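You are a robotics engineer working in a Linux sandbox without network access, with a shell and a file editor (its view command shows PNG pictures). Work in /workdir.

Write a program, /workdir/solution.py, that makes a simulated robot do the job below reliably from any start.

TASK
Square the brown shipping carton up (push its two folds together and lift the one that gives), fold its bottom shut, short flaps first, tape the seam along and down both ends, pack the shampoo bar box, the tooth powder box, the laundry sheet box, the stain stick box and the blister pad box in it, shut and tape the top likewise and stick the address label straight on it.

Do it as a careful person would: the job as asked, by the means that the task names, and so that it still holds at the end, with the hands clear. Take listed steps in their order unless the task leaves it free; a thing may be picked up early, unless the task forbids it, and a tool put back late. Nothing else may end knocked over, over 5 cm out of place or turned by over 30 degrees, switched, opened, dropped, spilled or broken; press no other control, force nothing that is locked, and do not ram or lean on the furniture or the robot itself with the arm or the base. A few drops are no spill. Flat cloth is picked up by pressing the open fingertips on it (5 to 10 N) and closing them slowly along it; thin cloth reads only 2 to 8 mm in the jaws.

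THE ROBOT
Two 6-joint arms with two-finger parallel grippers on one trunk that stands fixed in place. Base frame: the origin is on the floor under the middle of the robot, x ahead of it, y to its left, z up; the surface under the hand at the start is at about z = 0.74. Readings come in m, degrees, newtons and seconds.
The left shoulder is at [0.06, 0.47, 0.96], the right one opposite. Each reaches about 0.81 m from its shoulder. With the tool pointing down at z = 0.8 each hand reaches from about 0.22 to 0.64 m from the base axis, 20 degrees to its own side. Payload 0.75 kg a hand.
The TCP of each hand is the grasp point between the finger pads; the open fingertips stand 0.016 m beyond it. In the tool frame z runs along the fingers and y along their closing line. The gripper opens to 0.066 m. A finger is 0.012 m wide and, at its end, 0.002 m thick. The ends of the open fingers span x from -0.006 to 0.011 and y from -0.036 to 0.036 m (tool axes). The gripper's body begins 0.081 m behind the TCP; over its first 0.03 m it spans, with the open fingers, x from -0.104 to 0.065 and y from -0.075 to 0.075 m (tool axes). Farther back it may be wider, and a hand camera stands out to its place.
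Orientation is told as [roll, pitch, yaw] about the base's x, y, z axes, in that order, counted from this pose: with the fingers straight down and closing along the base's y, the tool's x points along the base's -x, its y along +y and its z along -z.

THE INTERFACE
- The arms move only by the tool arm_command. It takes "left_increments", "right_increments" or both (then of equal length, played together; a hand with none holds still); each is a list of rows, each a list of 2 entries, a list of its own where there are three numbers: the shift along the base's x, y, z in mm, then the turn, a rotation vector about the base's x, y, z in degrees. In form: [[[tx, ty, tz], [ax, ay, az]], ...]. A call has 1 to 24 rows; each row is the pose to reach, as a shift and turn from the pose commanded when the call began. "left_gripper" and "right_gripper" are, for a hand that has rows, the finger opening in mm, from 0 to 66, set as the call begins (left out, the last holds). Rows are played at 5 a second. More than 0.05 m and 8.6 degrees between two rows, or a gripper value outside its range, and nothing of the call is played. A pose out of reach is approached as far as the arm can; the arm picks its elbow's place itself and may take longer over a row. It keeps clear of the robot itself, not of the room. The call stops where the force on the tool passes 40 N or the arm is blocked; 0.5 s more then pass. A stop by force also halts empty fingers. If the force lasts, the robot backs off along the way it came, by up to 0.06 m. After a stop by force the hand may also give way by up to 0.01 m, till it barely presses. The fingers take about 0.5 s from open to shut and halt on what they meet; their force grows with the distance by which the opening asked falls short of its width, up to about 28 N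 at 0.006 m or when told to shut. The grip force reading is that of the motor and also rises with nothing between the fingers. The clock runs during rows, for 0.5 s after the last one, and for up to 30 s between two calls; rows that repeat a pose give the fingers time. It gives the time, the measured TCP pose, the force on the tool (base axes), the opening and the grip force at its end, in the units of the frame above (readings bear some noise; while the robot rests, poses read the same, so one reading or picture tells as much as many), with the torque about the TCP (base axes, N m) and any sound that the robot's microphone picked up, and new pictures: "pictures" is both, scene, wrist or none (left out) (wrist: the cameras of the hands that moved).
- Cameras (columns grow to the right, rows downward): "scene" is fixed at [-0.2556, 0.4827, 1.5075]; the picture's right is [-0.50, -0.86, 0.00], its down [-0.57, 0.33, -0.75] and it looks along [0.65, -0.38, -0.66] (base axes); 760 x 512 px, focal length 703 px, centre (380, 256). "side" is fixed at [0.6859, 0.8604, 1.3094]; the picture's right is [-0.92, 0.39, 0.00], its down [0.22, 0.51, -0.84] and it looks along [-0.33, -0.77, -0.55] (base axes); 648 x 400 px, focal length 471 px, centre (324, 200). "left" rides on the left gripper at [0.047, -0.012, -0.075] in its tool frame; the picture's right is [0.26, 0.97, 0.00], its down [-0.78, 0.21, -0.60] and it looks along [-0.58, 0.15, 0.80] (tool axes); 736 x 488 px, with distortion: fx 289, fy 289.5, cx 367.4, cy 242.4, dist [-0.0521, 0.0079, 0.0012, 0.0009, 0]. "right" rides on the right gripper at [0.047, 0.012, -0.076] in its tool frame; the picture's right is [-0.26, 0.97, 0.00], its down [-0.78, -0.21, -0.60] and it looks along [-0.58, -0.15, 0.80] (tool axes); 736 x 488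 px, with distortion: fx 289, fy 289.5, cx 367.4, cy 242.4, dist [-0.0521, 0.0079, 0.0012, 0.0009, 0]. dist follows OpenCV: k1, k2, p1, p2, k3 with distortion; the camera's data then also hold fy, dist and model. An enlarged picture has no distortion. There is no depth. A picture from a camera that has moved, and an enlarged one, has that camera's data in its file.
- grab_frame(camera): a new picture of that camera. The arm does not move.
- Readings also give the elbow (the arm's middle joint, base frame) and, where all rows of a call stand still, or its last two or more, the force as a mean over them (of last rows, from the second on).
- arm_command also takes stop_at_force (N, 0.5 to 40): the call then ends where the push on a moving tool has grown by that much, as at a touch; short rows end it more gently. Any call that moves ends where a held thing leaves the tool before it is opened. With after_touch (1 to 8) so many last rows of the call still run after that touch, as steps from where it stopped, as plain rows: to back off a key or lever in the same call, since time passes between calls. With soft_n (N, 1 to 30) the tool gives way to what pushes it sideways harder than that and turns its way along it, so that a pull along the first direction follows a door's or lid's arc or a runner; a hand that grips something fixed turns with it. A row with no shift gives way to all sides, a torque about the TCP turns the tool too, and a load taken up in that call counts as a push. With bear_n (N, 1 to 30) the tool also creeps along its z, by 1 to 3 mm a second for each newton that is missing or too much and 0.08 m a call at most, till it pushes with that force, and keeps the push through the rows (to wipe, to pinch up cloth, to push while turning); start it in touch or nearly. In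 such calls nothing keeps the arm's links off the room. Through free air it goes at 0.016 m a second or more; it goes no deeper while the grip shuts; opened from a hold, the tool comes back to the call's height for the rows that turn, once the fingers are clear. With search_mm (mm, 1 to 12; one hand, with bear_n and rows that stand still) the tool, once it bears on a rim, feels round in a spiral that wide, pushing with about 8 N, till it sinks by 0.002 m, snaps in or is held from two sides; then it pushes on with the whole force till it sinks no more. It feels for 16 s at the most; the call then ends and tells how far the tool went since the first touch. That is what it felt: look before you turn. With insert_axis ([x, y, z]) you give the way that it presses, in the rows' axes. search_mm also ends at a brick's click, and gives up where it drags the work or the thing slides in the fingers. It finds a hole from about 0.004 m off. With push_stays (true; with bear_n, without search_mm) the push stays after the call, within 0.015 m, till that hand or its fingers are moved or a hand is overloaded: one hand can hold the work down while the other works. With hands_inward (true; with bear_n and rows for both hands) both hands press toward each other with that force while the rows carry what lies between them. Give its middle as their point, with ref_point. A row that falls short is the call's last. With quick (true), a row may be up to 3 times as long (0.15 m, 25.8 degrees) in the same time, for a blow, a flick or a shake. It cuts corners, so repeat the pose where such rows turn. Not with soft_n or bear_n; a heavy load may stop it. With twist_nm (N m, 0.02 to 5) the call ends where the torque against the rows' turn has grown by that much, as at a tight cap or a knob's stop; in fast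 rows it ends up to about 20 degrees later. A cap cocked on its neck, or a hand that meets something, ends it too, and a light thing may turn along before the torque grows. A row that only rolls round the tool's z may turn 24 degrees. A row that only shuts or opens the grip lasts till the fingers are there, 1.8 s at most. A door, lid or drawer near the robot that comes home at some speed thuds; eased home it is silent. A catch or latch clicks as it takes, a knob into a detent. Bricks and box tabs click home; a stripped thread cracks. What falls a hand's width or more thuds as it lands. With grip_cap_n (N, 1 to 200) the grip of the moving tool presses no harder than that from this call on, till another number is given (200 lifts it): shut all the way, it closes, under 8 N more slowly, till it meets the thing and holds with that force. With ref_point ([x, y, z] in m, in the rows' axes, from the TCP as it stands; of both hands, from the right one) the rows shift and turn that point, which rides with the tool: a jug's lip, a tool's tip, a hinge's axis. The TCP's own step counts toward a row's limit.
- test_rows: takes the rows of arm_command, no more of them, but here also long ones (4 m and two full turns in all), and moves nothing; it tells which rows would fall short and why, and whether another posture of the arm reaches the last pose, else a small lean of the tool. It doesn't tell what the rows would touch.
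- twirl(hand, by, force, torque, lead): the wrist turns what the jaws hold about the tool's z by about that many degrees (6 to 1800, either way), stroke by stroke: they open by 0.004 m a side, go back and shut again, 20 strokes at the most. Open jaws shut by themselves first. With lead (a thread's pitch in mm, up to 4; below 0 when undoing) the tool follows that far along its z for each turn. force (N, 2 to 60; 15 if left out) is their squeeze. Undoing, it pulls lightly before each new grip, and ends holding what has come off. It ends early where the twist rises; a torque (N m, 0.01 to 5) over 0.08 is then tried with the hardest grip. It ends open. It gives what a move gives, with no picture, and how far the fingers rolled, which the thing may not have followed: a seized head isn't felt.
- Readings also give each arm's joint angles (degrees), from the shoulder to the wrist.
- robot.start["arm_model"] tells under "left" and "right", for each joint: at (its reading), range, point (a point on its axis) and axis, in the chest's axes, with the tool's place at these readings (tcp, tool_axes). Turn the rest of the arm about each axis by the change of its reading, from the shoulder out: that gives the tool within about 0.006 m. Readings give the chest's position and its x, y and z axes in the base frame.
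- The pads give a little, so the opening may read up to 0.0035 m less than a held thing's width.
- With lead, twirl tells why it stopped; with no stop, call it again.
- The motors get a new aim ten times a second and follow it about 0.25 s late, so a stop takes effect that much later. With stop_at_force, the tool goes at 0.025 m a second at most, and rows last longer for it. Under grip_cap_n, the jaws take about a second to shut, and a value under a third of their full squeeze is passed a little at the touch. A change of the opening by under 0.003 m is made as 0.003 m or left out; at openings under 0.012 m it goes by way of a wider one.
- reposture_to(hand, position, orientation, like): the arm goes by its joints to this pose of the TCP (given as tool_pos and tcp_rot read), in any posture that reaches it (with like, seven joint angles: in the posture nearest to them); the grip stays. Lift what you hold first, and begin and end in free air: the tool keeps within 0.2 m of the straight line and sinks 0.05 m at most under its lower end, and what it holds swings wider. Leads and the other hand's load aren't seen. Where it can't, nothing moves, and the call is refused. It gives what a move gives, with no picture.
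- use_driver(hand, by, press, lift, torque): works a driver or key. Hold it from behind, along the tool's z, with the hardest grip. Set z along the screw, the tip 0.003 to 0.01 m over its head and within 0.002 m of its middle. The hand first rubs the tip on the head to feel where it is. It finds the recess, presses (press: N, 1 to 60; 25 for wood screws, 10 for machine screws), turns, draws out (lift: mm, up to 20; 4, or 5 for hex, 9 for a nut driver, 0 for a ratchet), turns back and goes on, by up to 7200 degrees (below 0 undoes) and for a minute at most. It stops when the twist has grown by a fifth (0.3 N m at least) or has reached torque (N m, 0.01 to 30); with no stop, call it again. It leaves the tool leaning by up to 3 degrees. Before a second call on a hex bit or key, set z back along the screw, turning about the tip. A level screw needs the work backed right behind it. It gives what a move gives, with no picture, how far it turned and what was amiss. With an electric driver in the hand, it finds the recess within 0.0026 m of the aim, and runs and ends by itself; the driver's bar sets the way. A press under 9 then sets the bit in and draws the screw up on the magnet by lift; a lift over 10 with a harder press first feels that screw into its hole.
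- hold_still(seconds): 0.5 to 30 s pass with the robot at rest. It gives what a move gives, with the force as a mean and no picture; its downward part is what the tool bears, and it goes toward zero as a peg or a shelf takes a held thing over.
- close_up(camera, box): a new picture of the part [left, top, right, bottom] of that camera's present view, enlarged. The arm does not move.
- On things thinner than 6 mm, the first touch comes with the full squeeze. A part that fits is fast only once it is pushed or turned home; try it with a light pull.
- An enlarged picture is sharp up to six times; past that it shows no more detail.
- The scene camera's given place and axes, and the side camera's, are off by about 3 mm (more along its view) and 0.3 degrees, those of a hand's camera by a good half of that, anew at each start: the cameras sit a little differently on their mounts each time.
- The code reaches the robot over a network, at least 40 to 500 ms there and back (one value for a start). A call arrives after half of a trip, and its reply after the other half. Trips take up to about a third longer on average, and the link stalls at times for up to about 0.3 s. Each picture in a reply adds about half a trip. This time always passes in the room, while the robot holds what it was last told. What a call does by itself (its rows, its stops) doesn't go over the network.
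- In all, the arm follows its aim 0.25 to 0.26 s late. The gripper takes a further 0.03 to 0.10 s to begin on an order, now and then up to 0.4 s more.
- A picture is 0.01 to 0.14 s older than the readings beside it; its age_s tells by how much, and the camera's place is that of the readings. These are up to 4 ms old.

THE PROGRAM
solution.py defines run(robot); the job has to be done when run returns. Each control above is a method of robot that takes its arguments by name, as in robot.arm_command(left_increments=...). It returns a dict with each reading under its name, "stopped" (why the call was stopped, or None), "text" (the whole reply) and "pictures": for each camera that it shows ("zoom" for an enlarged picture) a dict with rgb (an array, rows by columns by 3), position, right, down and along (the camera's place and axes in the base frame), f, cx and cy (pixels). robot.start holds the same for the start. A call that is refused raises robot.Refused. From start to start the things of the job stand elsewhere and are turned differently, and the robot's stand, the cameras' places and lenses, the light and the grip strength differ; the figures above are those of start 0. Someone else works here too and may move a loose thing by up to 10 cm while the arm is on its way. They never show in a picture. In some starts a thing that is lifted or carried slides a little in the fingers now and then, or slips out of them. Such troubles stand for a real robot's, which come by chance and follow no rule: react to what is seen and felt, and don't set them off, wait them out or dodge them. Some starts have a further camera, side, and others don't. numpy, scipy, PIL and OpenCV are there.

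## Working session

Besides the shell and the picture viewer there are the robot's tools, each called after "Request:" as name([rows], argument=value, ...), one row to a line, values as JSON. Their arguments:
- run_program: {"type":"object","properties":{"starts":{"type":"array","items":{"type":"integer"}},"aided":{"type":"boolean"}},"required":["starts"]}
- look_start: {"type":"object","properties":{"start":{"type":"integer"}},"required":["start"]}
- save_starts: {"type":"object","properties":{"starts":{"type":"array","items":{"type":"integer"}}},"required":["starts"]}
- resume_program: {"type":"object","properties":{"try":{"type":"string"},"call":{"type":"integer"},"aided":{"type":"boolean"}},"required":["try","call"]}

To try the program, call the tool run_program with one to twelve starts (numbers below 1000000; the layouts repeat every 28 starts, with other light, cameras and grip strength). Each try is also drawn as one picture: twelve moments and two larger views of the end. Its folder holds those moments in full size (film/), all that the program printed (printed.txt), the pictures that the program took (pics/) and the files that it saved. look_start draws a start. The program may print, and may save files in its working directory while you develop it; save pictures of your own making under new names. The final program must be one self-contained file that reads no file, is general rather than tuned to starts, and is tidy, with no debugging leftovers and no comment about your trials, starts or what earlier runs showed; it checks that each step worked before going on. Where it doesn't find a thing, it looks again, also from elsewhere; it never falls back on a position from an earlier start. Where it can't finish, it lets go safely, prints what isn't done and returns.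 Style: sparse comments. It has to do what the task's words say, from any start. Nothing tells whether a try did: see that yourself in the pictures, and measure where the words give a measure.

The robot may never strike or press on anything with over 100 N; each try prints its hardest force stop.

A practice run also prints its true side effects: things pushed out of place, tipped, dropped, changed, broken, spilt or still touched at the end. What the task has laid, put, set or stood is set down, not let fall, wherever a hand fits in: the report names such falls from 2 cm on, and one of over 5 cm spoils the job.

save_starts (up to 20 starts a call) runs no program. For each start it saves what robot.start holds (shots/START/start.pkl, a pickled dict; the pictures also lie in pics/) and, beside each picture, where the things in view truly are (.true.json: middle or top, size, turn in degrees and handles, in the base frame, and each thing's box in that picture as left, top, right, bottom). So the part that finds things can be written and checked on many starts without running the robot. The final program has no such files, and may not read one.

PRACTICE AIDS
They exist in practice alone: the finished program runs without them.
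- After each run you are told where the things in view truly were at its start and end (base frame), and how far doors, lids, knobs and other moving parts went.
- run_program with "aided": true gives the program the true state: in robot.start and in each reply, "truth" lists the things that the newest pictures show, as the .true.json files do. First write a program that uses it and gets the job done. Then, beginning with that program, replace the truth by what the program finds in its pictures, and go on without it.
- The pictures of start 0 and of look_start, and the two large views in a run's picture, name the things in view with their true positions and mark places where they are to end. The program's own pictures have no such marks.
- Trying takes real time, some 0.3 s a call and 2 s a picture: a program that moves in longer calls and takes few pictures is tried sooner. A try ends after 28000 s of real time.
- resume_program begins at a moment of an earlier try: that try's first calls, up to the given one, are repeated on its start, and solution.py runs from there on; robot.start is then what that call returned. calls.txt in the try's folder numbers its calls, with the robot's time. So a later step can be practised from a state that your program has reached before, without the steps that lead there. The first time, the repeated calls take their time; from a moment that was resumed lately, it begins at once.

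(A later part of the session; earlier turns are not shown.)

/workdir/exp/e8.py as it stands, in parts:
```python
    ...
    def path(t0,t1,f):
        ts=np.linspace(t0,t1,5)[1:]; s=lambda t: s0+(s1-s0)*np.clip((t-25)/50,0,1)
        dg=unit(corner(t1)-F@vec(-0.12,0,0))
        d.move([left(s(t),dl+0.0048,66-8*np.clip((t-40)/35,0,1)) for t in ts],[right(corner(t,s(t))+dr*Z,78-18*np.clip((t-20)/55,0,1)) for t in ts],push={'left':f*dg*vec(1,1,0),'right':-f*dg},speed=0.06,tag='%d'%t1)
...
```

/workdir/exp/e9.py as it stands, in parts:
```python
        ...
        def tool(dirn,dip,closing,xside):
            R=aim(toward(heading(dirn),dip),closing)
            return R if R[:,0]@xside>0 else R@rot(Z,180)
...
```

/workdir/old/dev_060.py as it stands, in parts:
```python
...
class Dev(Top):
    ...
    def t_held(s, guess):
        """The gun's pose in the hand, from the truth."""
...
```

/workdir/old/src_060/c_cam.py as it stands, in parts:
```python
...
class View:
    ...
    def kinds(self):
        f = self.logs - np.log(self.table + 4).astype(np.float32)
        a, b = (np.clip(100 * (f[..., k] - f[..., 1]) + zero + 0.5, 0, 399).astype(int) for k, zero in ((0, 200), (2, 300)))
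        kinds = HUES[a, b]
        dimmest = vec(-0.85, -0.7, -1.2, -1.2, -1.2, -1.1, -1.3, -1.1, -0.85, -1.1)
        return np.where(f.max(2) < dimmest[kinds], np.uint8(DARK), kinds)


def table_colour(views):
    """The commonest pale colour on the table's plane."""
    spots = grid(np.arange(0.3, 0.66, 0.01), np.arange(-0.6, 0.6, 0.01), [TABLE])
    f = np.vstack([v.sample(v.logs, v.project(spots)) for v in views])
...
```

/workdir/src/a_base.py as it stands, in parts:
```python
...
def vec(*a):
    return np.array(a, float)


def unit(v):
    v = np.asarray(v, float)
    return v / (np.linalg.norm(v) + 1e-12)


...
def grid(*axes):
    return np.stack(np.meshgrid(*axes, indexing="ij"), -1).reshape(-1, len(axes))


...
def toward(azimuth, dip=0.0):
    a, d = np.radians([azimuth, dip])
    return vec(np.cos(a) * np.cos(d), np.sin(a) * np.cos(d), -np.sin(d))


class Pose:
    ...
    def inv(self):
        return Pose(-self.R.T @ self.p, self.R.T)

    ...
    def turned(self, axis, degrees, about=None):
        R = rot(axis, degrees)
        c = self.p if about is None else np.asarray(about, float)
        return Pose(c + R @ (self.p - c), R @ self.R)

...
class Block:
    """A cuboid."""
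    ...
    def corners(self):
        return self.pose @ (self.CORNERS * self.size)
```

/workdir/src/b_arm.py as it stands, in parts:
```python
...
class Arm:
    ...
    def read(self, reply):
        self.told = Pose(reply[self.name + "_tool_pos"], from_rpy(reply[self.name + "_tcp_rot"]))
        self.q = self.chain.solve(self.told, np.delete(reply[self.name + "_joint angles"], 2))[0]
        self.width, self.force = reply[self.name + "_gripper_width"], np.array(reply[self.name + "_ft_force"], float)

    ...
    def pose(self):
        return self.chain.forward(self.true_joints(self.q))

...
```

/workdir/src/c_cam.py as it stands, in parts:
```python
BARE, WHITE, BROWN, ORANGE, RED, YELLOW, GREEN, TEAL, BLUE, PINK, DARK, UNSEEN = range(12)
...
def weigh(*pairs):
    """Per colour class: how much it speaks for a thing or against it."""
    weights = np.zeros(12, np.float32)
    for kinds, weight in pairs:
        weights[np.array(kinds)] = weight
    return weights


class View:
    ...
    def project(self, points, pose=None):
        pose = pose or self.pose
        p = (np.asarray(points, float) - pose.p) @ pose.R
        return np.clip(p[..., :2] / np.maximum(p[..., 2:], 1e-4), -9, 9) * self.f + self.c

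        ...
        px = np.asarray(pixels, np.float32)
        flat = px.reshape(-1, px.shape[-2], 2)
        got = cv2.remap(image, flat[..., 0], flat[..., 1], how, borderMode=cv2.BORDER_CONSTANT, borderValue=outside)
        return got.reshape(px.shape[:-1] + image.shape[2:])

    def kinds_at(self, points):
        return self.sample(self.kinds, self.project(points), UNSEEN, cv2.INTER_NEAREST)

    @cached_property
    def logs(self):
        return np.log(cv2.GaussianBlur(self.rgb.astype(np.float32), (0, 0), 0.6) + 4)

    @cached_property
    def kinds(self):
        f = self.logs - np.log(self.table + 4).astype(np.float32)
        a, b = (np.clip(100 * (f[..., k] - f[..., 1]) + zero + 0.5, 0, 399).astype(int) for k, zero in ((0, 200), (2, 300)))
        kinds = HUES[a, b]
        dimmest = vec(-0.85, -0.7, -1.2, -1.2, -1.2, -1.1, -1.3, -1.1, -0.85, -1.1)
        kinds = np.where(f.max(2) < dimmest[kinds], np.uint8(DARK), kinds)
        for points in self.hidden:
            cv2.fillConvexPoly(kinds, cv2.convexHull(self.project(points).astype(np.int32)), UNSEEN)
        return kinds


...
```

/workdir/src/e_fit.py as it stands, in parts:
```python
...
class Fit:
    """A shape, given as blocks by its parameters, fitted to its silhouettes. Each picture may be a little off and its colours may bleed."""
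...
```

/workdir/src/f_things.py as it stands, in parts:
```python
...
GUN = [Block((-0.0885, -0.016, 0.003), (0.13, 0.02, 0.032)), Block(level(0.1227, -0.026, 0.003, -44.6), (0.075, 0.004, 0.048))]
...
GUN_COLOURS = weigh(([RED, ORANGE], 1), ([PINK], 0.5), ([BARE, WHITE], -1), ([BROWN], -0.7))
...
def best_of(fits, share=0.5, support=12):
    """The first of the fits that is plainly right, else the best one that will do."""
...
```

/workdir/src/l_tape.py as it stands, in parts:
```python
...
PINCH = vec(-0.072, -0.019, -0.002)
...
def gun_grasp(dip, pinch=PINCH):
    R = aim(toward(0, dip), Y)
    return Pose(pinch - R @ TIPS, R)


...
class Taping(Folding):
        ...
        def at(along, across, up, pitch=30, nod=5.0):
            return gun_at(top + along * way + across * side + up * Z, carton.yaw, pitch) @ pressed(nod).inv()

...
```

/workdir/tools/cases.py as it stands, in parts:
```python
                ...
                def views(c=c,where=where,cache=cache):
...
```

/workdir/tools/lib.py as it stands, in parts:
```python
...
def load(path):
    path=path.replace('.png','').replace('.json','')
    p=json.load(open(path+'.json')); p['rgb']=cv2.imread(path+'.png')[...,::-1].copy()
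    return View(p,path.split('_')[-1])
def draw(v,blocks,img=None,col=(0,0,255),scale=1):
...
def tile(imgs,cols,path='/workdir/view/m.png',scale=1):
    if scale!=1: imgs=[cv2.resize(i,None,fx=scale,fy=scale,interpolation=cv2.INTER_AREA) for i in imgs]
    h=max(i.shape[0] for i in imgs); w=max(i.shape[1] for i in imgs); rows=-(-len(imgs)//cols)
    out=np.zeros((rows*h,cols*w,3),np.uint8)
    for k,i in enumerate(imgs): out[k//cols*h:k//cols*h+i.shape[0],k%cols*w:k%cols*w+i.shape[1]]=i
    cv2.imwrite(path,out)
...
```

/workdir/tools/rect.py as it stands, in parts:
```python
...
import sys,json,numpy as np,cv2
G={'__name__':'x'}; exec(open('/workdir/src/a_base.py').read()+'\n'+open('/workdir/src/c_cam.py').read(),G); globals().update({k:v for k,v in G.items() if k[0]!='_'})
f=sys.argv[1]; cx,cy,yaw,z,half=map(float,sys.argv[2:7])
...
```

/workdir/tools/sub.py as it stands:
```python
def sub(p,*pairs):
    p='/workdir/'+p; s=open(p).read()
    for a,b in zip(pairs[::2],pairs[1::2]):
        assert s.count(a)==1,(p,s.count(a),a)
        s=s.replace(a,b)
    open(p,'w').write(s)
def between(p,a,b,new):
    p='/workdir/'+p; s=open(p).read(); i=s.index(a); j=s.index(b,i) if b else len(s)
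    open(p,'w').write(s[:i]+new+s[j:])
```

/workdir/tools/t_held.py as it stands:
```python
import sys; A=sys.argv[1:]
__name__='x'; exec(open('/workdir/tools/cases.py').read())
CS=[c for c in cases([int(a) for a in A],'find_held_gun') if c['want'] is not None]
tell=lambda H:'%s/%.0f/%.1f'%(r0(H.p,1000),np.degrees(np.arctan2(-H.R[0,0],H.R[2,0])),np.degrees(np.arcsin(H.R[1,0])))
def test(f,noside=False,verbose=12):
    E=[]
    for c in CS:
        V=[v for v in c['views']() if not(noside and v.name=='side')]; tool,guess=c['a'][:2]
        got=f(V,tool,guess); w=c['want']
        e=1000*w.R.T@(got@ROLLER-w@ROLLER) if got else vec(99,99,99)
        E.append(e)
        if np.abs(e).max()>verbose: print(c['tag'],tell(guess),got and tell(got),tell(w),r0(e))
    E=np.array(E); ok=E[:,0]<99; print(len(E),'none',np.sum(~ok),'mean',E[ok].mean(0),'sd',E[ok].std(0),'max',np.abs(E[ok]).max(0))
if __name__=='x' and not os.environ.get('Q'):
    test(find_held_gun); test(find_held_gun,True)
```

View /workdir/view/m.png

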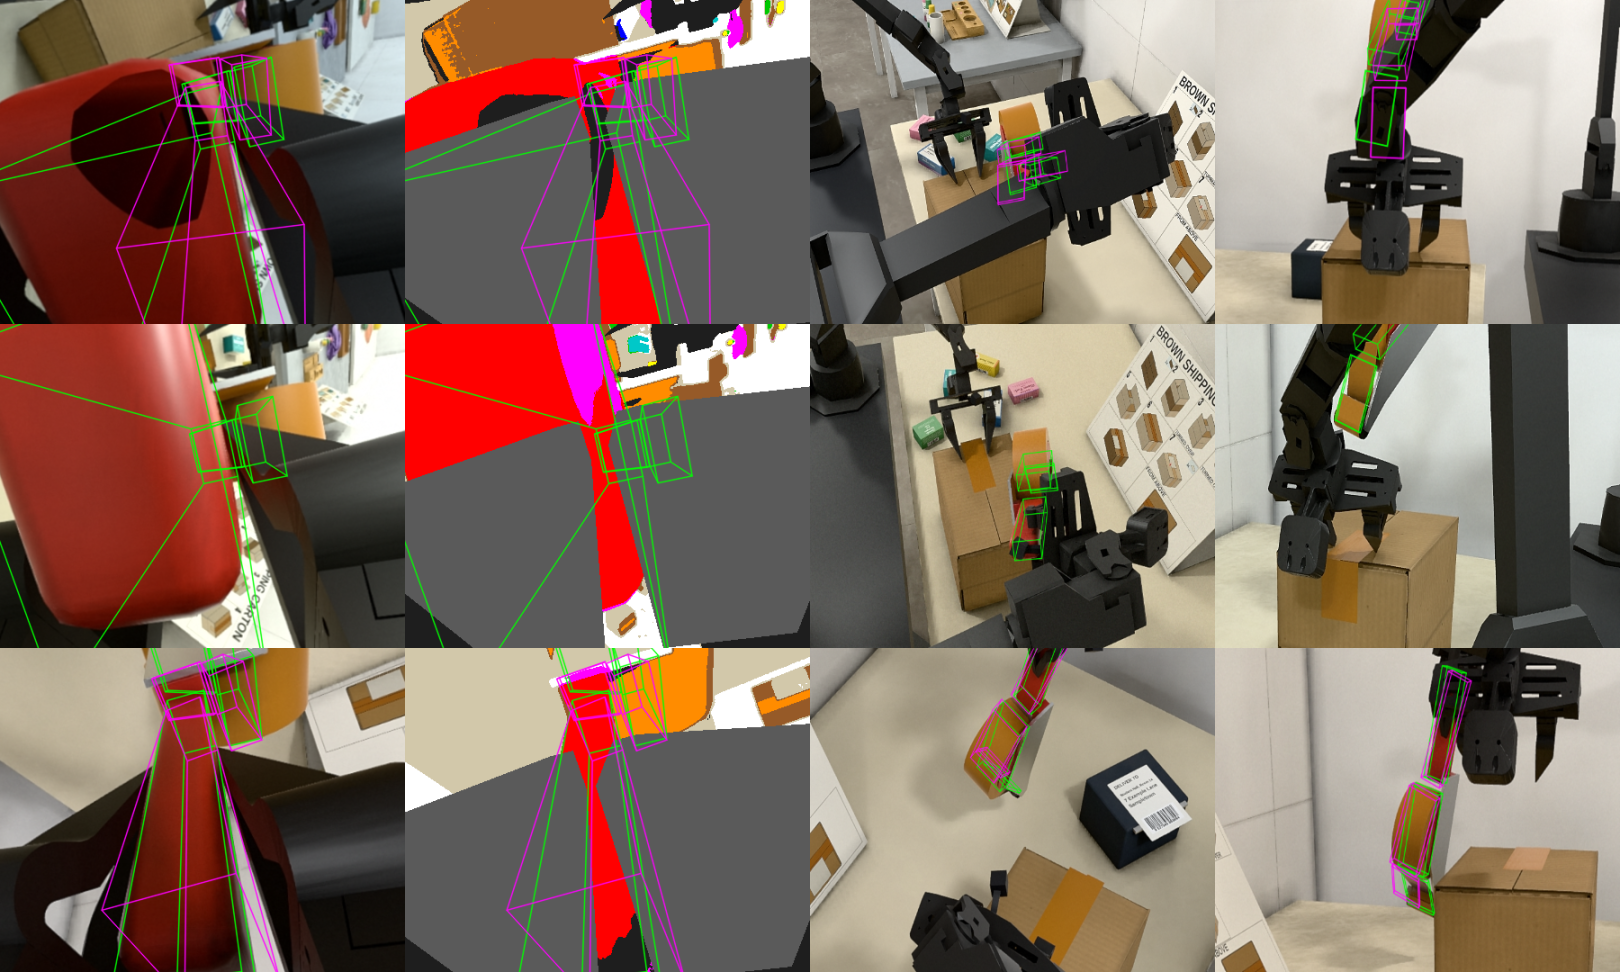

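```bash
cd /workdir; cat > /tmp/v.py <<'E'
import os,sys; os.environ['Q']='1'; mode=sys.argv[1]; sys.argv=['','65']
exec(open('/workdir/tools/t_held.py').read())
def make(spread,wrist):
    def f(views,tool,guess):
        if wrist=='none': views=views[:-1]
        if wrist=='roll':
            v=views[-1]; v.kinds=np.where(cv2.dilate(np.isin(v.kinds,(RED,PINK)).astype(np.uint8),np.ones((7,7)))>0,np.uint8(UNSEEN),v.kinds)
        def held(x): return gun_grasp(x[0]).inv().turned(X,0)@Pose(x[1:4]/1000).turned(Z,x[4],PINCH).turned(X,x[5],PINCH)
        def fitted(swing):
            start=vec(swing,0,0,0,0.7,0)
            fit=Fit(views,lambda x:[b.at(tool@held(start+x)) for b in GUN],spread,GUN_COLOURS,25,0.01); fit.held=held(start+fit.x); return fit
        fit=best_of(map(fitted,(14,0,26,-12,40)),0.45,20)
        return fit and fit.held
    return f
f=make(vec(12,6,1,4,0.7,1.5),mode)
for ns in(False,True): test(f,ns,16)
E
for m in all none roll; do python /tmp/v.py $m > /tmp/o_$m.txt & done; wait; for m in all none roll; do echo == $m; grep -c . /tmp/o_$m.txt; grep "^80" /tmp/o_$m.txt; done; cat /tmp/o_roll.txt
```

```text
== all
27
80 none 4 mean [ 1.41  1.56 -0.92] sd [2.7  4.88 4.49] max [ 7.69 18.98 22.23]
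80 none 14 mean [-0.27  2.36  0.32] sd [3.46 4.56 7.06] max [ 7.49 18.25 19.2 ]
== none
22
80 none 4 mean [ 1.13  2.6  -1.17] sd [2.73 5.06 2.55] max [ 6.1  18.89  7.98]
80 none 12 mean [-0.17  3.   -0.54] sd [3.43 4.65 4.56] max [ 7.95 18.17 13.83]
== roll
20
80 none 4 mean [ 1.65  1.09 -0.54] sd [2.42 5.05 3.07] max [ 6.17 18.97 10.55]
80 none 10 mean [0.33 1.94 0.1 ] sd [3.22 4.81 5.52] max [ 8.19 18.25 15.8 ]
065/36#44 s10 [-10, 19, 85]/6/0.0 None [-33, 19, 75]/27/1.2 [99, 99, 99]
065/36#78 s21 [-10, 19, 85]/6/0.0 None [-35, 19, 74]/28/1.1 [99, 99, 99]
065/36#84 s23 [-10, 19, 85]/6/0.0 None [-35, 19, 74]/27/1.1 [99, 99, 99]
065/40#60 s10 [-25, 21, 77]/21/0.1 [-25, 20, 73]/21/0.6 [-31, 12, 78]/21/-3.7 [-4, 18, -4]
065/40#101 s23 [-30, 21, 78]/22/0.7 [-33, 20, 74]/23/0.7 [-37, 12, 72]/24/-3.8 [3, 19, -5]
065/46#19 s8 [-18, 18, 87]/15/0.1 None [-16, 14, 85]/14/-0.6 [99, 99, 99]
80 none 4 mean [ 1.65  1.09 -0.54] sd [2.42 5.05 3.07] max [ 6.17 18.97 10.55]
065/31#47 s8 [-25, 19, 80]/19/1.1 None [-22, 13, 85]/16/-0.5 [99, 99, 99]
065/36#44 s10 [-10, 19, 85]/6/0.0 None [-33, 19, 75]/27/1.2 [99, 99, 99]
065/36#84 s23 [-10, 19, 85]/6/0.0 None [-35, 19, 74]/27/1.1 [99, 99, 99]
065/39#32 s10 [-29, 16, 85]/23/-0.8 None [-19, 20, 89]/14/-0.1 [99, 99, 99]
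065/40#53 s8 [-10, 19, 85]/6/0.0 None [-27, 18, 74]/20/1.0 [99, 99, 99]
065/40#59 s10 [-10, 19, 85]/6/0.0 None [-26, 19, 71]/20/1.0 [99, 99, 99]
065/40#60 s10 [-25, 21, 77]/21/0.1 [-26, 20, 73]/20/0.7 [-31, 12, 78]/21/-3.7 [-3, 18, -4]
065/40#101 s23 [-30, 21, 78]/22/0.7 [-33, 20, 68]/23/0.7 [-37, 12, 72]/24/-3.8 [-2, 18, -4]
065/42#79 s21 [-10, 19, 85]/6/0.0 None [-12, 19, 90]/12/0.4 [99, 99, 99]
065/43#32 s8 [-10, 19, 85]/6/0.0 None [-18, 20, 90]/24/0.5 [99, 99, 99]
065/43#33 s8 [-18, 20, 90]/24/0.5 None [-12, 16, 92]/19/-0.6 [99, 99, 99]
065/50#82 s23 [-15, 15, 88]/13/-2.4 None [0, 14, 92]/3/0.3 [99, 99, 99]
80 none 10 mean [0.33 1.94 0.1 ] sd [3.22 4.81 5.52] max [ 8.19 18.25 15.8 ]
```

```bash
cd /workdir; cat > /tmp/v.py <<'E'
import os,sys; os.environ['Q']='1'; want=sys.argv[1:]; sys.argv=['','65']
exec(open('/workdir/tools/t_held.py').read())
imgs=[]
for c in CS:
    if c['tag'].split()[0][4:] in want:
        V=c['views'](); tool,guess=c['a'][:2]
        v=V[-1]; img=v.rgb[...,::-1].copy()
        draw(v,[b.at(tool@c['want']) for b in GUN[1:]],img,(0,255,0))
        b=GUN[0].at(tool@c['want']); draw(v,[Block(b.pose@Pose((x,0,0)),(0.01,0.02,0.032)) for x in np.arange(-0.06,0.061,0.02)],img,(255,255,0))
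        cv2.putText(img,tell(c['want']),(5,20),0,0.6,(255,255,0),2)
        imgs.append(img)
tile(imgs,3,scale=0.75)
E
python /tmp/v.py 48#33 48#32 42#79 46#19 31#46 43#32 36#44 40#53 39#72
```

```text
(no output)
```

View /workdir/view/m.png

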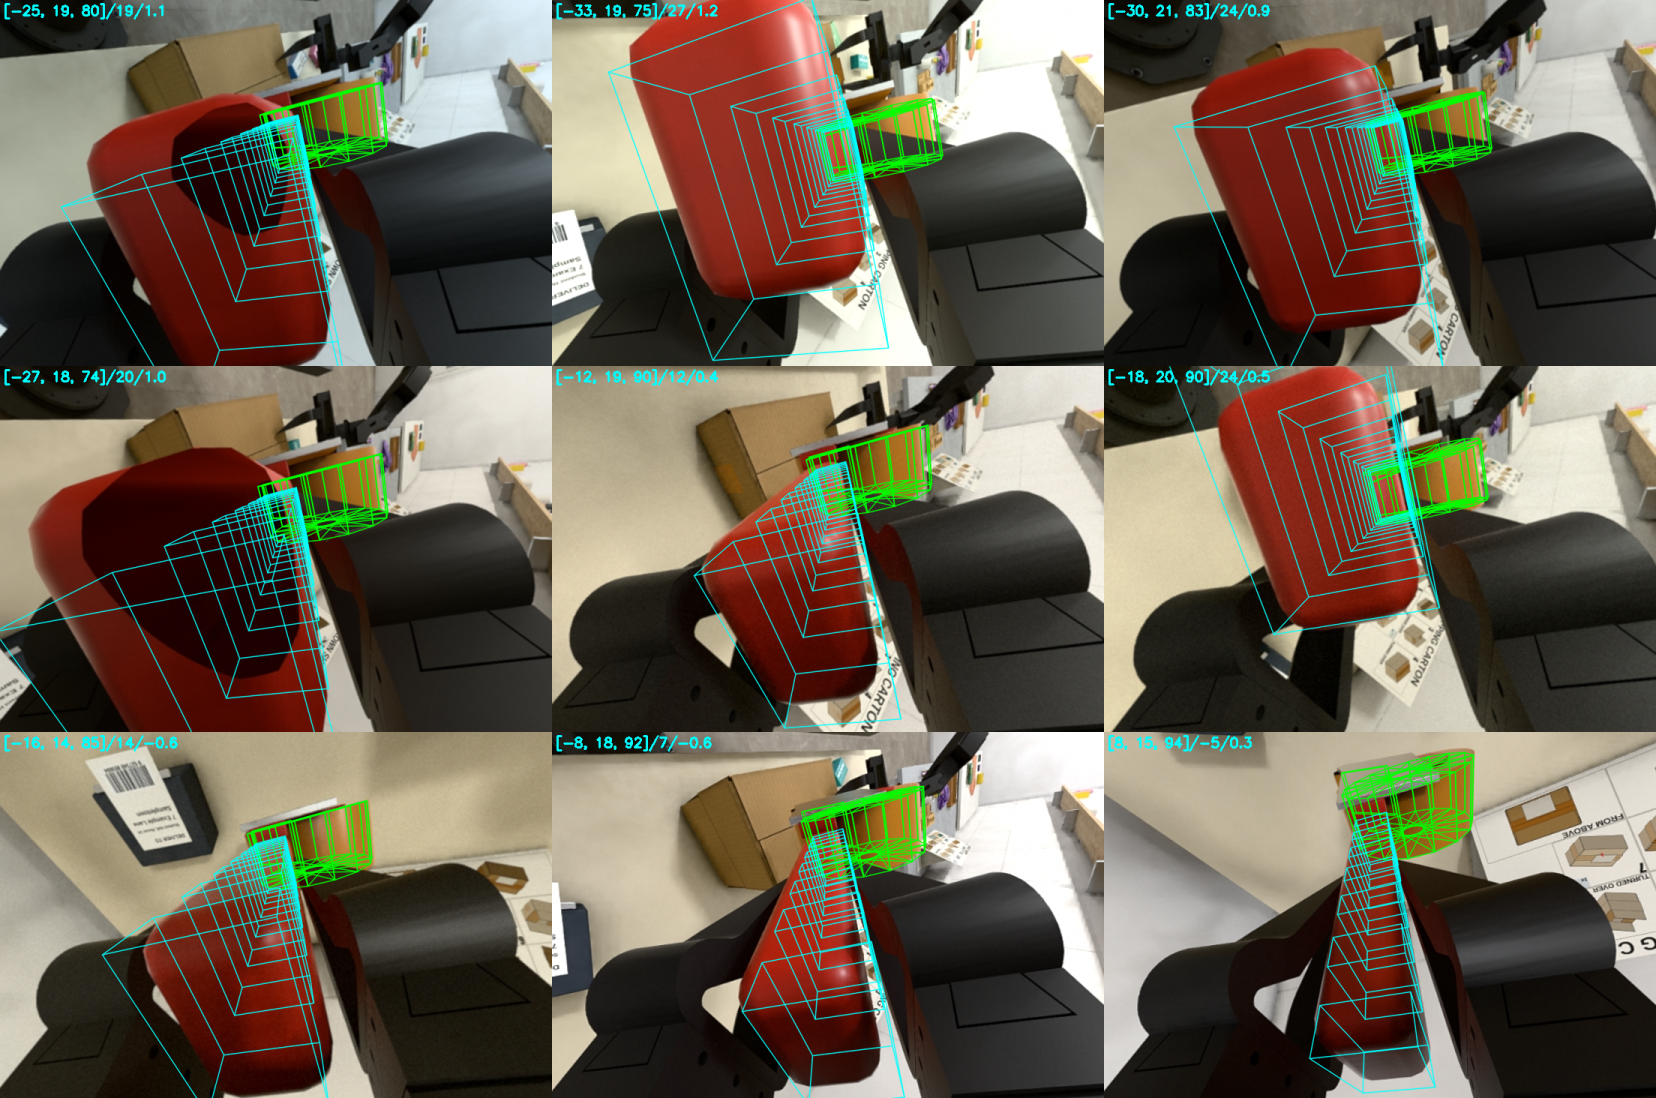

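```bash
cd /workdir; python - <<'E'
import pickle,glob
print([ (int(d.split('/')[2])) for d in sorted(glob.glob('./shots/*/start.pkl')) if 'side' not in pickle.load(open(d,'rb'))['pictures']])
E
cat > /tmp/v.py <<'E'
import os,sys; os.environ['Q']='1'; sys.argv=['','65']
exec(open('/workdir/tools/t_held.py').read())
from scipy.optimize import minimize
D=[]
for c in CS:
    v=c['views']()[-1]; tool=c['a'][0]
    f=v.logs[::2,::2]; red=((f[...,0]-f[...,1]>0.62)&(f[...,1]-f[...,2]<0.45)).astype(np.uint8)
    D.append((c['tag'],tool.inv()@v.pose,v.f,v.c,red,v.kinds[::2,::2].copy(),c['want'],v.rgb[::2,::2].copy(),v.table))
pickle.dump([(t,(P_.p,P_.R),f,c,r,k,(w.p,w.R),rgb,tb) for t,P_,f,c,r,k,w,rgb,tb in D],open('/tmp/held.pkl','wb'))
tile([np.hstack([d[7][...,::-1],np.dstack([d[4]*255]*3),PAL[d[5]]]) for d in D[::7]],2,scale=0.7)
E
python /tmp/v.py
```

```text
[]
```

View /workdir/view/m.png

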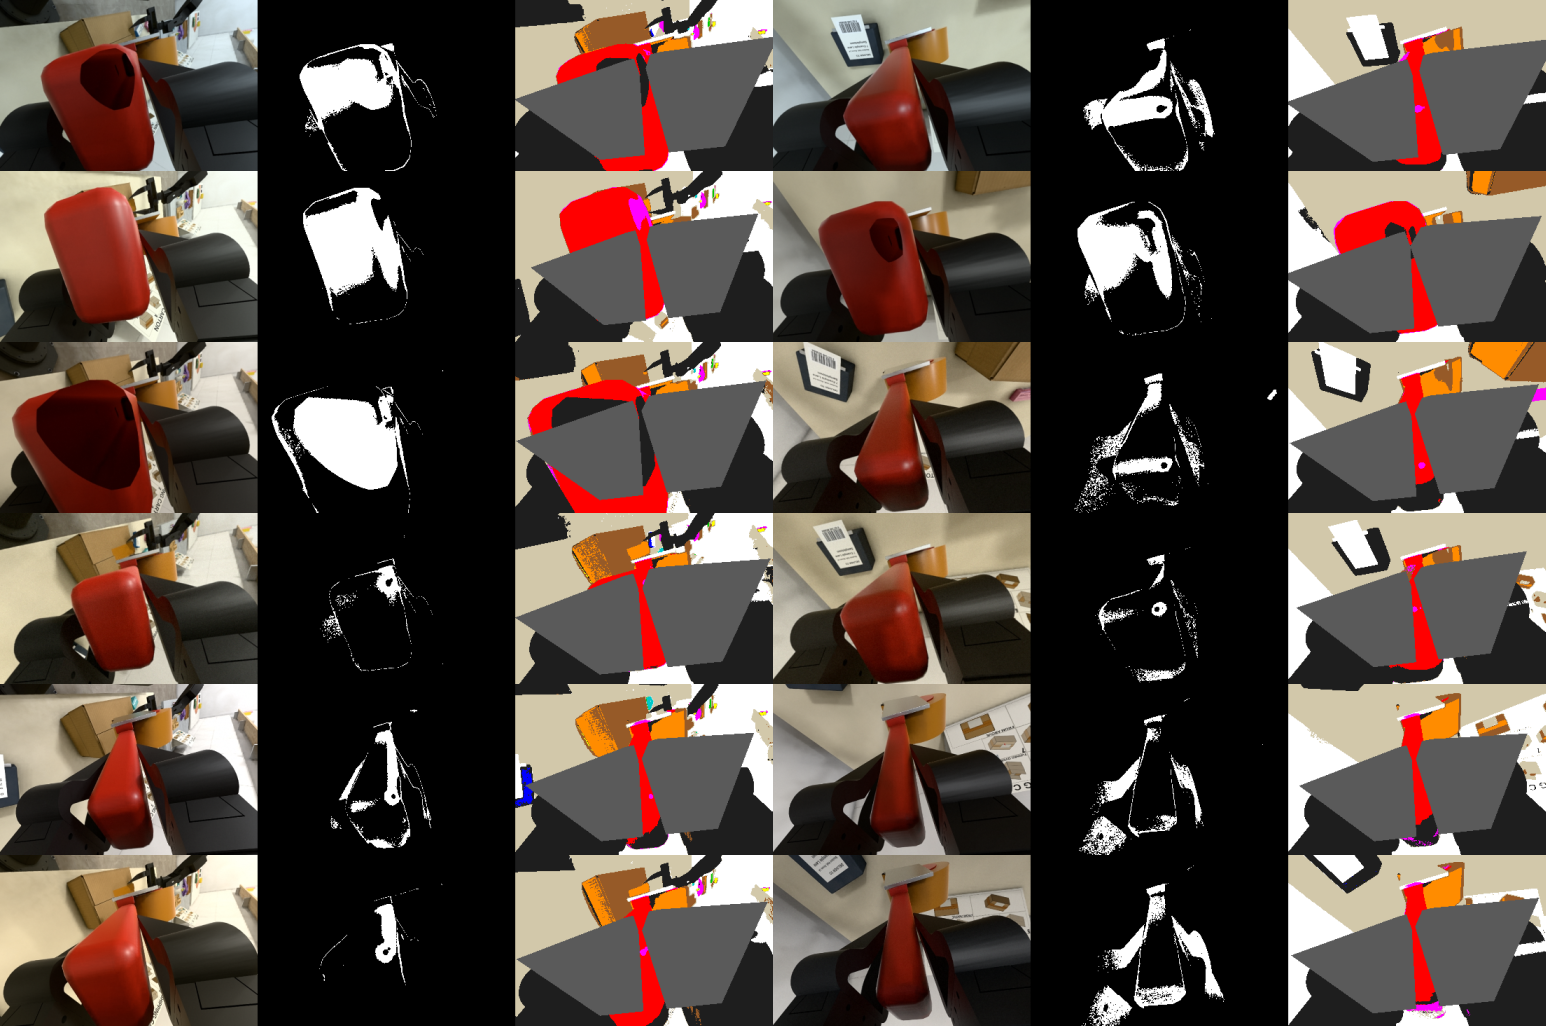

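```bash
cd /workdir; python - <<'E'
import sys; sys.path.insert(0,'tools')
from sub import *
sub('src/c_cam.py','''    @cached_property
    def kinds(self):
''','''    @cached_property
    def colours(self):
''','''        kinds = np.where(f.max(2) < dimmest[kinds], np.uint8(DARK), kinds)
        for points''','''        return np.where(f.max(2) < dimmest[kinds], np.uint8(DARK), kinds)

    @cached_property
    def kinds(self):
        kinds = self.colours.copy()
        for points''')
E
cat > /tmp/h.py <<'E'
def held_mask(view,tool,H,R=0.005,dims=(-0.1535,-0.016,0.003,0.02,0.032)):
    x0,yc,zc,w,h=dims
    ball=np.array([unit(d) for d in grid(*[(-1,0,1)]*3) if d.any()])
    pts=(Block(((x0-0.0235)/2,yc,zc),(-0.0235-x0-2*R,w-2*R,h-2*R)).corners()[:,None]+R*ball).reshape(-1,3)
    roll=np.vstack([b.corners() for b in GUN[2:]])
    m=np.zeros((view.rgb.shape[0]//4,view.rgb.shape[1]//4),np.uint8)
    for k,p in ((1,roll),(2,pts)):
        cv2.fillConvexPoly(m,cv2.convexHull((view.project(tool@H@p)*4-6).astype(np.int32)),k,shift=4)
    return m
E
cat > /tmp/v.py <<'E'
import os,sys; os.environ['Q']='1'; sys.argv=['','65']
exec(open('/workdir/tools/t_held.py').read()); exec(open('/tmp/h.py').read())
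from scipy.optimize import minimize
class Lite(View):
    def __init__(s,v): vars(s).update(pose=v.pose,f=v.f,c=v.c,rgb=v.rgb,colours=v.colours,kinds=v.kinds)
D=[(Lite(c['views']()[-1]),c['a'][0],c['want']) for c in CS]
W=weigh((range(12),-1),([RED],1),([PINK],0.5),([DARK],-0.3))
red=[cv2.resize(W[v.colours],None,fx=.25,fy=.25,interpolation=cv2.INTER_AREA) for v,_,_ in D]
def cost(x): return -sum(r[held_mask(v,t,H,x[5]/1000,x[:5]/1000)==2].sum()/(r>0).sum() for (v,t,H),r in zip(D,red))/len(D)
x=np.array([-153.5,-16,3,20,32,5.]); print(cost(x))
r=minimize(cost,x,method='Nelder-Mead',options=dict(maxfev=250,initial_simplex=np.vstack([x,x+2*np.eye(6)]))); print(r.x,r.fun)
E
python /tmp/v.py
```

```text
-0.6276731268666615
[-151.21  -17.4    -0.04   20.83   34.45    4.75] -0.7047587535345987
```

```bash
cd /workdir; cat > /tmp/v.py <<'E'
import os,sys; os.environ['Q']='1'; K=float(sys.argv[1]); sys.argv=['','65']
exec(open('/workdir/tools/t_held.py').read())
ball=np.array([unit(d) for d in grid(*[(-1,0,1)]*3) if d.any()])
HANDLE=(Block((-0.0875,-0.0174,0),(0.118,0.011,0.025)).corners()[:,None]+0.005*ball).reshape(-1,3)
ROLL=np.vstack([b.corners() for b in GUN[2:]])
def f(views,tool,guess):
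    view=views[-1]
    small=lambda im:cv2.resize(im,None,fx=1/3,fy=1/3,interpolation=cv2.INTER_AREA)
    red=small(weigh((range(12),-1),([RED],1),([PINK],0.5),([DARK],-0.3))[view.colours])
    orange=small(weigh((range(DARK),-1),([ORANGE,BROWN],1),([RED,PINK],0))[view.kinds])
    held=lambda x:gun_grasp(x[0]).inv()@Pose(x[1:4]/1000).turned(Z,x[4],PINCH)
    area=np.sqrt(np.sum(red>0)+1)
    def score(x):
        m=np.zeros(red.shape,np.uint8); P_=tool@held(x)
        for k,p in((1,ROLL),(2,HANDLE)): cv2.fillConvexPoly(m,cv2.convexHull(((view.project(P_@p)-1)*16/3).astype(np.int32)),k,shift=4)
        return red[m==2].sum()/area**2*30+K*orange[m==1].sum()/300-0.5*np.sum(((x-mean)/spread)**2)
    mean,spread=vec(14,0,0,0,0.5),vec(20,7,1.5,5,1)
    x=max(grid(range(-15,40,3),(-8,0,8),[0],(-6,0,6),[0.5]),key=score)
    for step in (2,1,0.5):
        moves=step*np.vstack([np.zeros(5),*[s*d for s in(1,-1) for d in (*np.diag([1,2,1,1,0.7]),vec(1,0,0,1.4,0),vec(1,0,0,-1.4,0))]])
        for _ in range(6):
            y=max(x+moves,key=score)
            if np.array_equal(x,y): break
            x=y
    return held(x)
t=time.time(); test(f,False,12); print(time.time()-t)
E
for k in 3 10 30; do python /tmp/v.py $k > /tmp/o_$k.txt & done; wait; for k in 3 10 30; do echo == $k; tail -12 /tmp/o_$k.txt; done
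```

```text
== 3
065/48#39 s10 [-14, 13, 92]/6/-3.6 [-5, 17, 94]/2/0.1 [5, 15, 94]/-2/0.2 [-1, 2, 21]
065/48#80 s21 [-10, 14, 92]/8/-2.0 [-4, 18, 93]/2/0.5 [4, 16, 93]/-1/0.6 [0, 1, 18]
065/48#86 s23 [-9, 14, 92]/7/-1.8 [-2, 18, 94]/1/0.5 [7, 15, 94]/-4/-0.1 [0, 4, 20]
065/50#41 s10 [-15, 14, 89]/12/-2.3 [-7, 18, 92]/4/0.5 [0, 14, 93]/2/0.5 [-1, 4, 13]
065/50#75 s21 [-16, 15, 89]/12/-1.9 [-7, 18, 94]/4/0.5 [0, 14, 94]/2/0.4 [0, 4, 13]
065/50#82 s23 [-15, 15, 88]/13/-2.4 [-7, 17, 91]/4/0.5 [0, 14, 92]/3/0.3 [-1, 4, 12]
065/51#26 s8 [-8, 14, 92]/7/-2.5 [-4, 19, 97]/2/0.1 [6, 19, 90]/-4/0.5 [4, -1, 26]
065/51#32 s10 [-7, 14, 91]/8/-2.6 [-2, 19, 94]/2/0.1 [5, 19, 91]/-2/0.2 [2, 0, 17]
065/51#70 s21 [-8, 14, 90]/6/-2.3 [-5, 19, 96]/3/0.1 [5, 19, 92]/-4/0.4 [2, -1, 28]
065/51#77 s23 [-8, 15, 88]/7/-2.0 [-8, 19, 92]/4/0.5 [3, 19, 87]/-3/0.7 [3, 0, 29]
80 none 0 mean [0.44 2.21 0.01] sd [ 3.75  3.96 11.76] max [23.67 17.15 32.56]
16.306702375411987
== 10
065/48#80 s21 [-10, 14, 92]/8/-2.0 [-8, 16, 93]/3/0.1 [4, 16, 93]/-1/0.6 [-1, -1, 23]
065/48#86 s23 [-9, 14, 92]/7/-1.8 [-6, 16, 96]/3/-0.2 [7, 15, 94]/-4/-0.1 [0, 0, 29]
065/50#33 s8 [-15, 15, 88]/12/-2.7 [-8, 16, 93]/5/-0.2 [-1, 14, 92]/3/0.6 [0, 1, 14]
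065/50#41 s10 [-15, 14, 89]/12/-2.3 [-8, 17, 94]/5/0.1 [0, 14, 93]/2/0.5 [0, 2, 17]
065/50#75 s21 [-16, 15, 89]/12/-1.9 [-9, 17, 95]/5/0.5 [0, 14, 94]/2/0.4 [2, 3, 15]
065/50#82 s23 [-15, 15, 88]/13/-2.4 [-9, 16, 93]/5/0.1 [0, 14, 92]/3/0.3 [2, 2, 16]
065/51#26 s8 [-8, 14, 92]/7/-2.5 [-4, 19, 97]/2/0.1 [6, 19, 90]/-4/0.5 [5, -1, 26]
065/51#32 s10 [-7, 14, 91]/8/-2.6 [-3, 18, 94]/2/-0.2 [5, 19, 91]/-2/0.2 [2, -2, 19]
065/51#70 s21 [-8, 14, 90]/6/-2.3 [-5, 19, 96]/3/0.1 [5, 19, 92]/-4/0.4 [2, -1, 28]
065/51#77 s23 [-8, 15, 88]/7/-2.0 [-9, 19, 92]/4/0.5 [3, 19, 87]/-3/0.7 [3, 0, 30]
80 none 0 mean [ 0.45  0.6  -0.29] sd [ 3.9   3.84 12.23] max [25.71 17.25 30.7 ]
19.063454627990723
== 30
065/48#80 s21 [-10, 14, 92]/8/-2.0 [-6, 15, 92]/4/-0.9 [4, 16, 93]/-1/0.6 [-3, -5, 23]
065/48#86 s23 [-9, 14, 92]/7/-1.8 [-5, 15, 95]/3/-0.5 [7, 15, 94]/-4/-0.1 [-1, -1, 29]
065/50#33 s8 [-15, 15, 88]/12/-2.7 [-9, 16, 93]/5/0.5 [-1, 14, 92]/3/0.6 [1, 2, 14]
065/50#41 s10 [-15, 14, 89]/12/-2.3 [-9, 16, 93]/5/0.5 [0, 14, 93]/2/0.5 [1, 3, 17]
065/50#75 s21 [-16, 15, 89]/12/-1.9 [-9, 17, 95]/5/0.5 [0, 14, 94]/2/0.4 [2, 3, 15]
065/50#82 s23 [-15, 15, 88]/13/-2.4 [-9, 16, 93]/5/0.5 [0, 14, 92]/3/0.3 [2, 3, 15]
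065/51#26 s8 [-8, 14, 92]/7/-2.5 [-3, 17, 96]/2/-0.2 [6, 19, 90]/-4/0.5 [3, -3, 26]
065/51#32 s10 [-7, 14, 91]/8/-2.6 [-3, 17, 94]/2/-0.5 [5, 19, 91]/-2/0.2 [2, -4, 18]
065/51#70 s21 [-8, 14, 90]/6/-2.3 [-6, 18, 96]/3/-0.2 [5, 19, 92]/-4/0.4 [2, -3, 28]
065/51#77 s23 [-8, 15, 88]/7/-2.0 [-7, 19, 92]/4/0.5 [3, 19, 87]/-3/0.7 [2, -1, 30]
80 none 0 mean [-0.14 -1.07 -0.81] sd [ 4.89  4.4  13.05] max [27.81 17.2  33.2 ]
16.47729229927063
```

```bash
cd /workdir; sed -i 's/^t=time.time(); test.*//' /tmp/v.py; cat >> /tmp/v.py <<'E'
imgs=[]
for c in CS:
    if c['tag'].split()[0][4:] in '48#33 51#26 48#32 31#46 43#32 36#44 40#53 39#72'.split():
        V=c['views'](); tool,guess=c['a'][:2]; got=f(V,tool,guess); v=V[-1]
        img=cv2.resize(v.rgb[...,::-1],None,fx=2,fy=2)
        for H,col in((c['want'],(0,255,0)),(got,(255,0,255))):
            for p in (ROLL,HANDLE): cv2.polylines(img,[cv2.convexHull((2*v.project(tool@H@p)).astype(np.int32))],True,col,1)
        img=img[:500,550:1100].copy(); cv2.putText(img,tell(c['want'])+' '+tell(got),(5,480),0,0.6,(255,255,0),2); imgs.append(img)
tile(imgs,4,scale=0.75)
E
python /tmp/v.py 10
```

```text
(no output)
```

View /workdir/view/m.png

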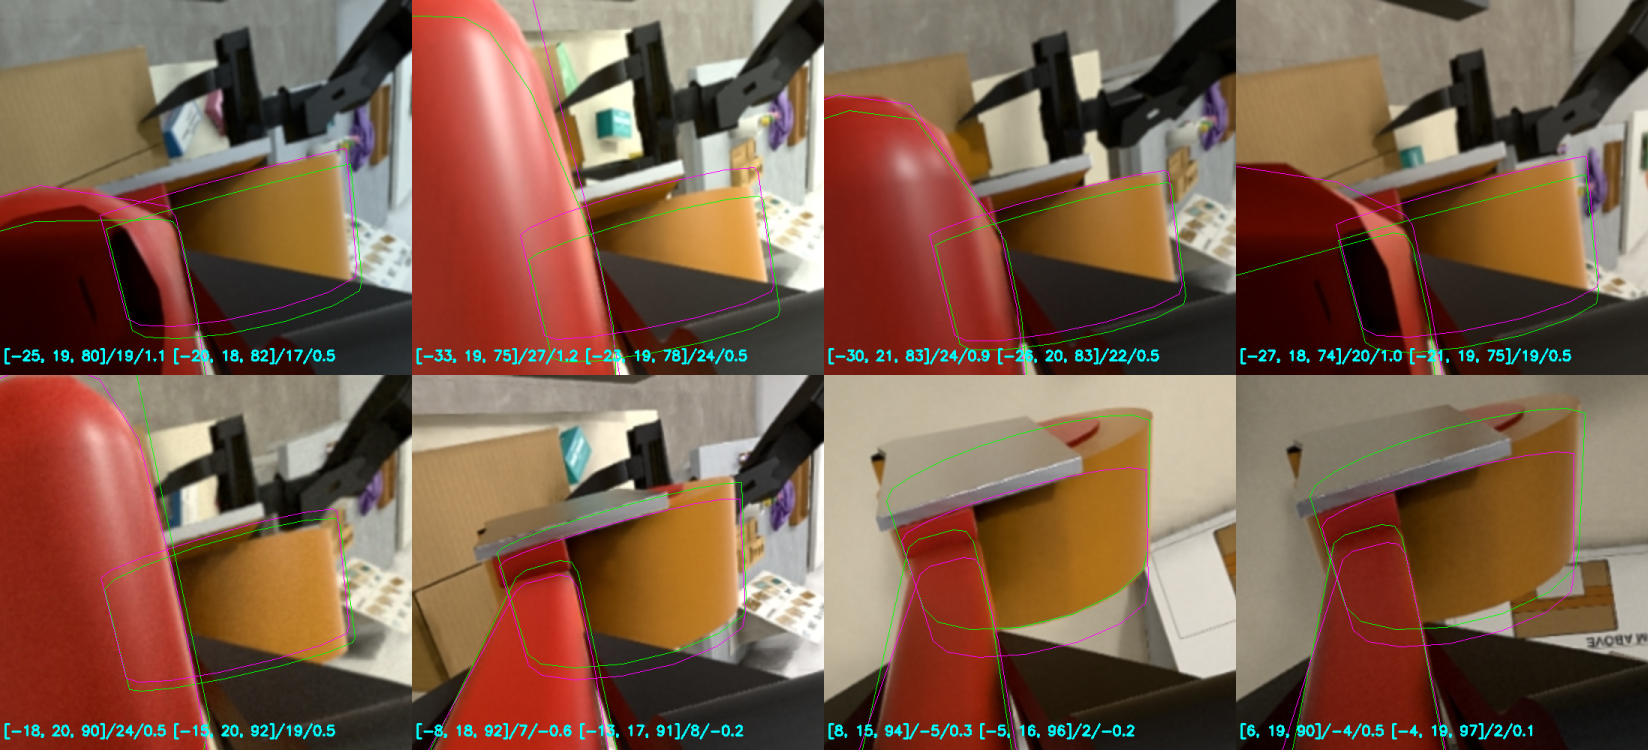

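```bash
cd /workdir; python - <<'E'
s=open('/tmp/v.py').read()
s=s[:s.index('imgs=[]')]
s=s.replace("ROLL=np.vstack([b.corners() for b in GUN[2:]])","ROLL=np.array([vec(0.0356,0.012,z)+0.0505*toward(a) for a in range(30,151,15) for z in(ZA,ZB)])")
s=s.replace("K=float(sys.argv[1]);","K,ZA,ZB=map(float,sys.argv[1:]);")
s=s.replace("([RED,PINK],0))[view.kinds])","([RED,PINK],0))[view.colours])")
s+="test(f,False,12)\n"
open('/tmp/v.py','w').write(s)
E
i=0; for a in "10 -0.02 0.026" "30 -0.02 0.026" "20 -0.022 0.026" "20 -0.024 0.024"; do i=$((i+1)); python /tmp/v.py $a > /tmp/o_$i.txt & done; wait; for i in 1 2 3 4; do tail -1 /tmp/o_$i.txt; done; cat /tmp/o_3.txt
```

```text
80 none 0 mean [ 0.35 -1.92 -5.61] sd [3.85 4.06 4.13] max [25.38 14.2  23.64]
80 none 0 mean [-0.53 -3.68 -6.74] sd [6.84 4.07 9.14] max [49.22 11.26 76.52]
80 none 0 mean [-0.35 -3.29 -3.72] sd [6.22 3.94 8.32] max [41.04 11.46 67.63]
80 none 0 mean [-0.24 -3.2  -0.46] sd [6.32 3.84 8.16] max [44.38 10.55 64.45]
065/40#54 s8 [-26, 20, 78]/21/0.2 [-23, 13, 78]/16/-3.0 [-31, 13, 78]/21/-2.3 [-4, -2, -18]
065/40#59 s10 [-10, 19, 85]/6/0.0 [-27, 20, 91]/21/0.5 [-26, 19, 71]/20/1.0 [19, -1, -3]
065/40#60 s10 [-25, 21, 77]/21/0.1 [-24, 16, 77]/15/-3.0 [-31, 12, 78]/21/-3.7 [-4, 5, -19]
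065/40#94 s21 [-27, 21, 79]/21/0.5 [-25, 14, 84]/16/-3.0 [-31, 14, 78]/21/-1.9 [2, -2, -18]
065/40#101 s23 [-30, 21, 78]/22/0.7 [-39, 17, 101]/23/-2.3 [-37, 12, 72]/24/-3.8 [27, 11, -11]
065/43#85 s21 [-32, 14, 85]/25/-1.9 [11, 22, 62]/-7/2.6 [-15, 18, 92]/12/-0.1 [-41, 11, -68]
80 none 0 mean [-0.35 -3.29 -3.72] sd [6.22 3.94 8.32] max [41.04 11.46 67.63]
```

```bash
cd /workdir; sed -i 's/K,ZA,ZB=map(float,sys.argv\[1:\]);/K,BW,DW,RR=map(float,sys.argv[1:]); ZA,ZB=-0.024,0.024;/; s/(\[ORANGE,BROWN\],1)/([ORANGE],1),([BROWN],BW)/; s/(\[DARK\],-0.3)/([DARK],DW)/; s/+0.0505\*toward/+RR*toward/' /tmp/v.py
i=0; for a in "6 1 -0.3 0.05" "10 0.5 -0.3 0.05" "6 0.5 -0.1 0.049" "10 0.5 -0.1 0.049"; do i=$((i+1)); python /tmp/v.py $a > /tmp/o_$i.txt & done; wait; for i in 1 2 3 4; do cat /tmp/o_$i.txt; done
```

```text
065/40#54 s8 [-26, 20, 78]/21/0.2 [-23, 18, 76]/17/-1.6 [-31, 13, 78]/21/-2.3 [-4, 6, -14]
065/40#59 s10 [-10, 19, 85]/6/0.0 [-29, 20, 89]/22/0.8 [-26, 19, 71]/20/1.0 [18, 0, 2]
065/40#60 s10 [-25, 21, 77]/21/0.1 [-25, 19, 75]/16/-1.6 [-31, 12, 78]/21/-3.7 [-4, 12, -17]
065/40#94 s21 [-27, 21, 79]/21/0.5 [-23, 18, 76]/17/-1.2 [-31, 14, 78]/21/-1.9 [-4, 5, -16]
065/40#101 s23 [-30, 21, 78]/22/0.7 [-41, 19, 97]/24/-1.6 [-37, 12, 72]/24/-3.8 [25, 14, -5]
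80 none 0 mean [ 0.48 -0.39  0.12] sd [3.98 3.73 3.97] max [25.47 13.89 17.15]
065/40#59 s10 [-10, 19, 85]/6/0.0 [-29, 19, 88]/22/0.5 [-26, 19, 71]/20/1.0 [16, -2, 2]
065/40#60 s10 [-25, 21, 77]/21/0.1 [-25, 17, 78]/17/-1.6 [-31, 12, 78]/21/-3.7 [-1, 10, -15]
065/40#101 s23 [-30, 21, 78]/22/0.7 [-40, 18, 98]/24/-1.9 [-37, 12, 72]/24/-3.8 [25, 12, -8]
80 none 0 mean [ 0.39 -1.89  1.09] sd [3.85 4.   3.31] max [25.39 11.96 15.07]
065/40#60 s10 [-25, 21, 77]/21/0.1 [-29, 19, 75]/22/-1.2 [-31, 12, 78]/21/-3.7 [-2, 12, 1]
065/40#101 s23 [-30, 21, 78]/22/0.7 [-38, 19, 90]/24/-1.2 [-37, 12, 72]/24/-3.8 [18, 14, -6]
065/43#33 s8 [-18, 20, 90]/24/0.5 [-22, 18, 89]/20/-0.5 [-12, 16, 92]/19/-0.6 [1, 3, 14]
80 none 0 mean [-0.06 -0.21  1.65] sd [2.63 4.07 3.39] max [17.65 14.47 13.63]
065/40#101 s23 [-30, 21, 78]/22/0.7 [-38, 19, 93]/24/-1.6 [-37, 12, 72]/24/-3.8 [21, 13, -7]
065/51#77 s23 [-8, 15, 88]/7/-2.0 [-8, 19, 92]/5/0.1 [3, 19, 87]/-3/0.7 [2, -2, 32]
80 none 0 mean [-0.07 -1.25  1.7 ] sd [2.91 3.87 4.53] max [20.52 13.2  31.88]
```

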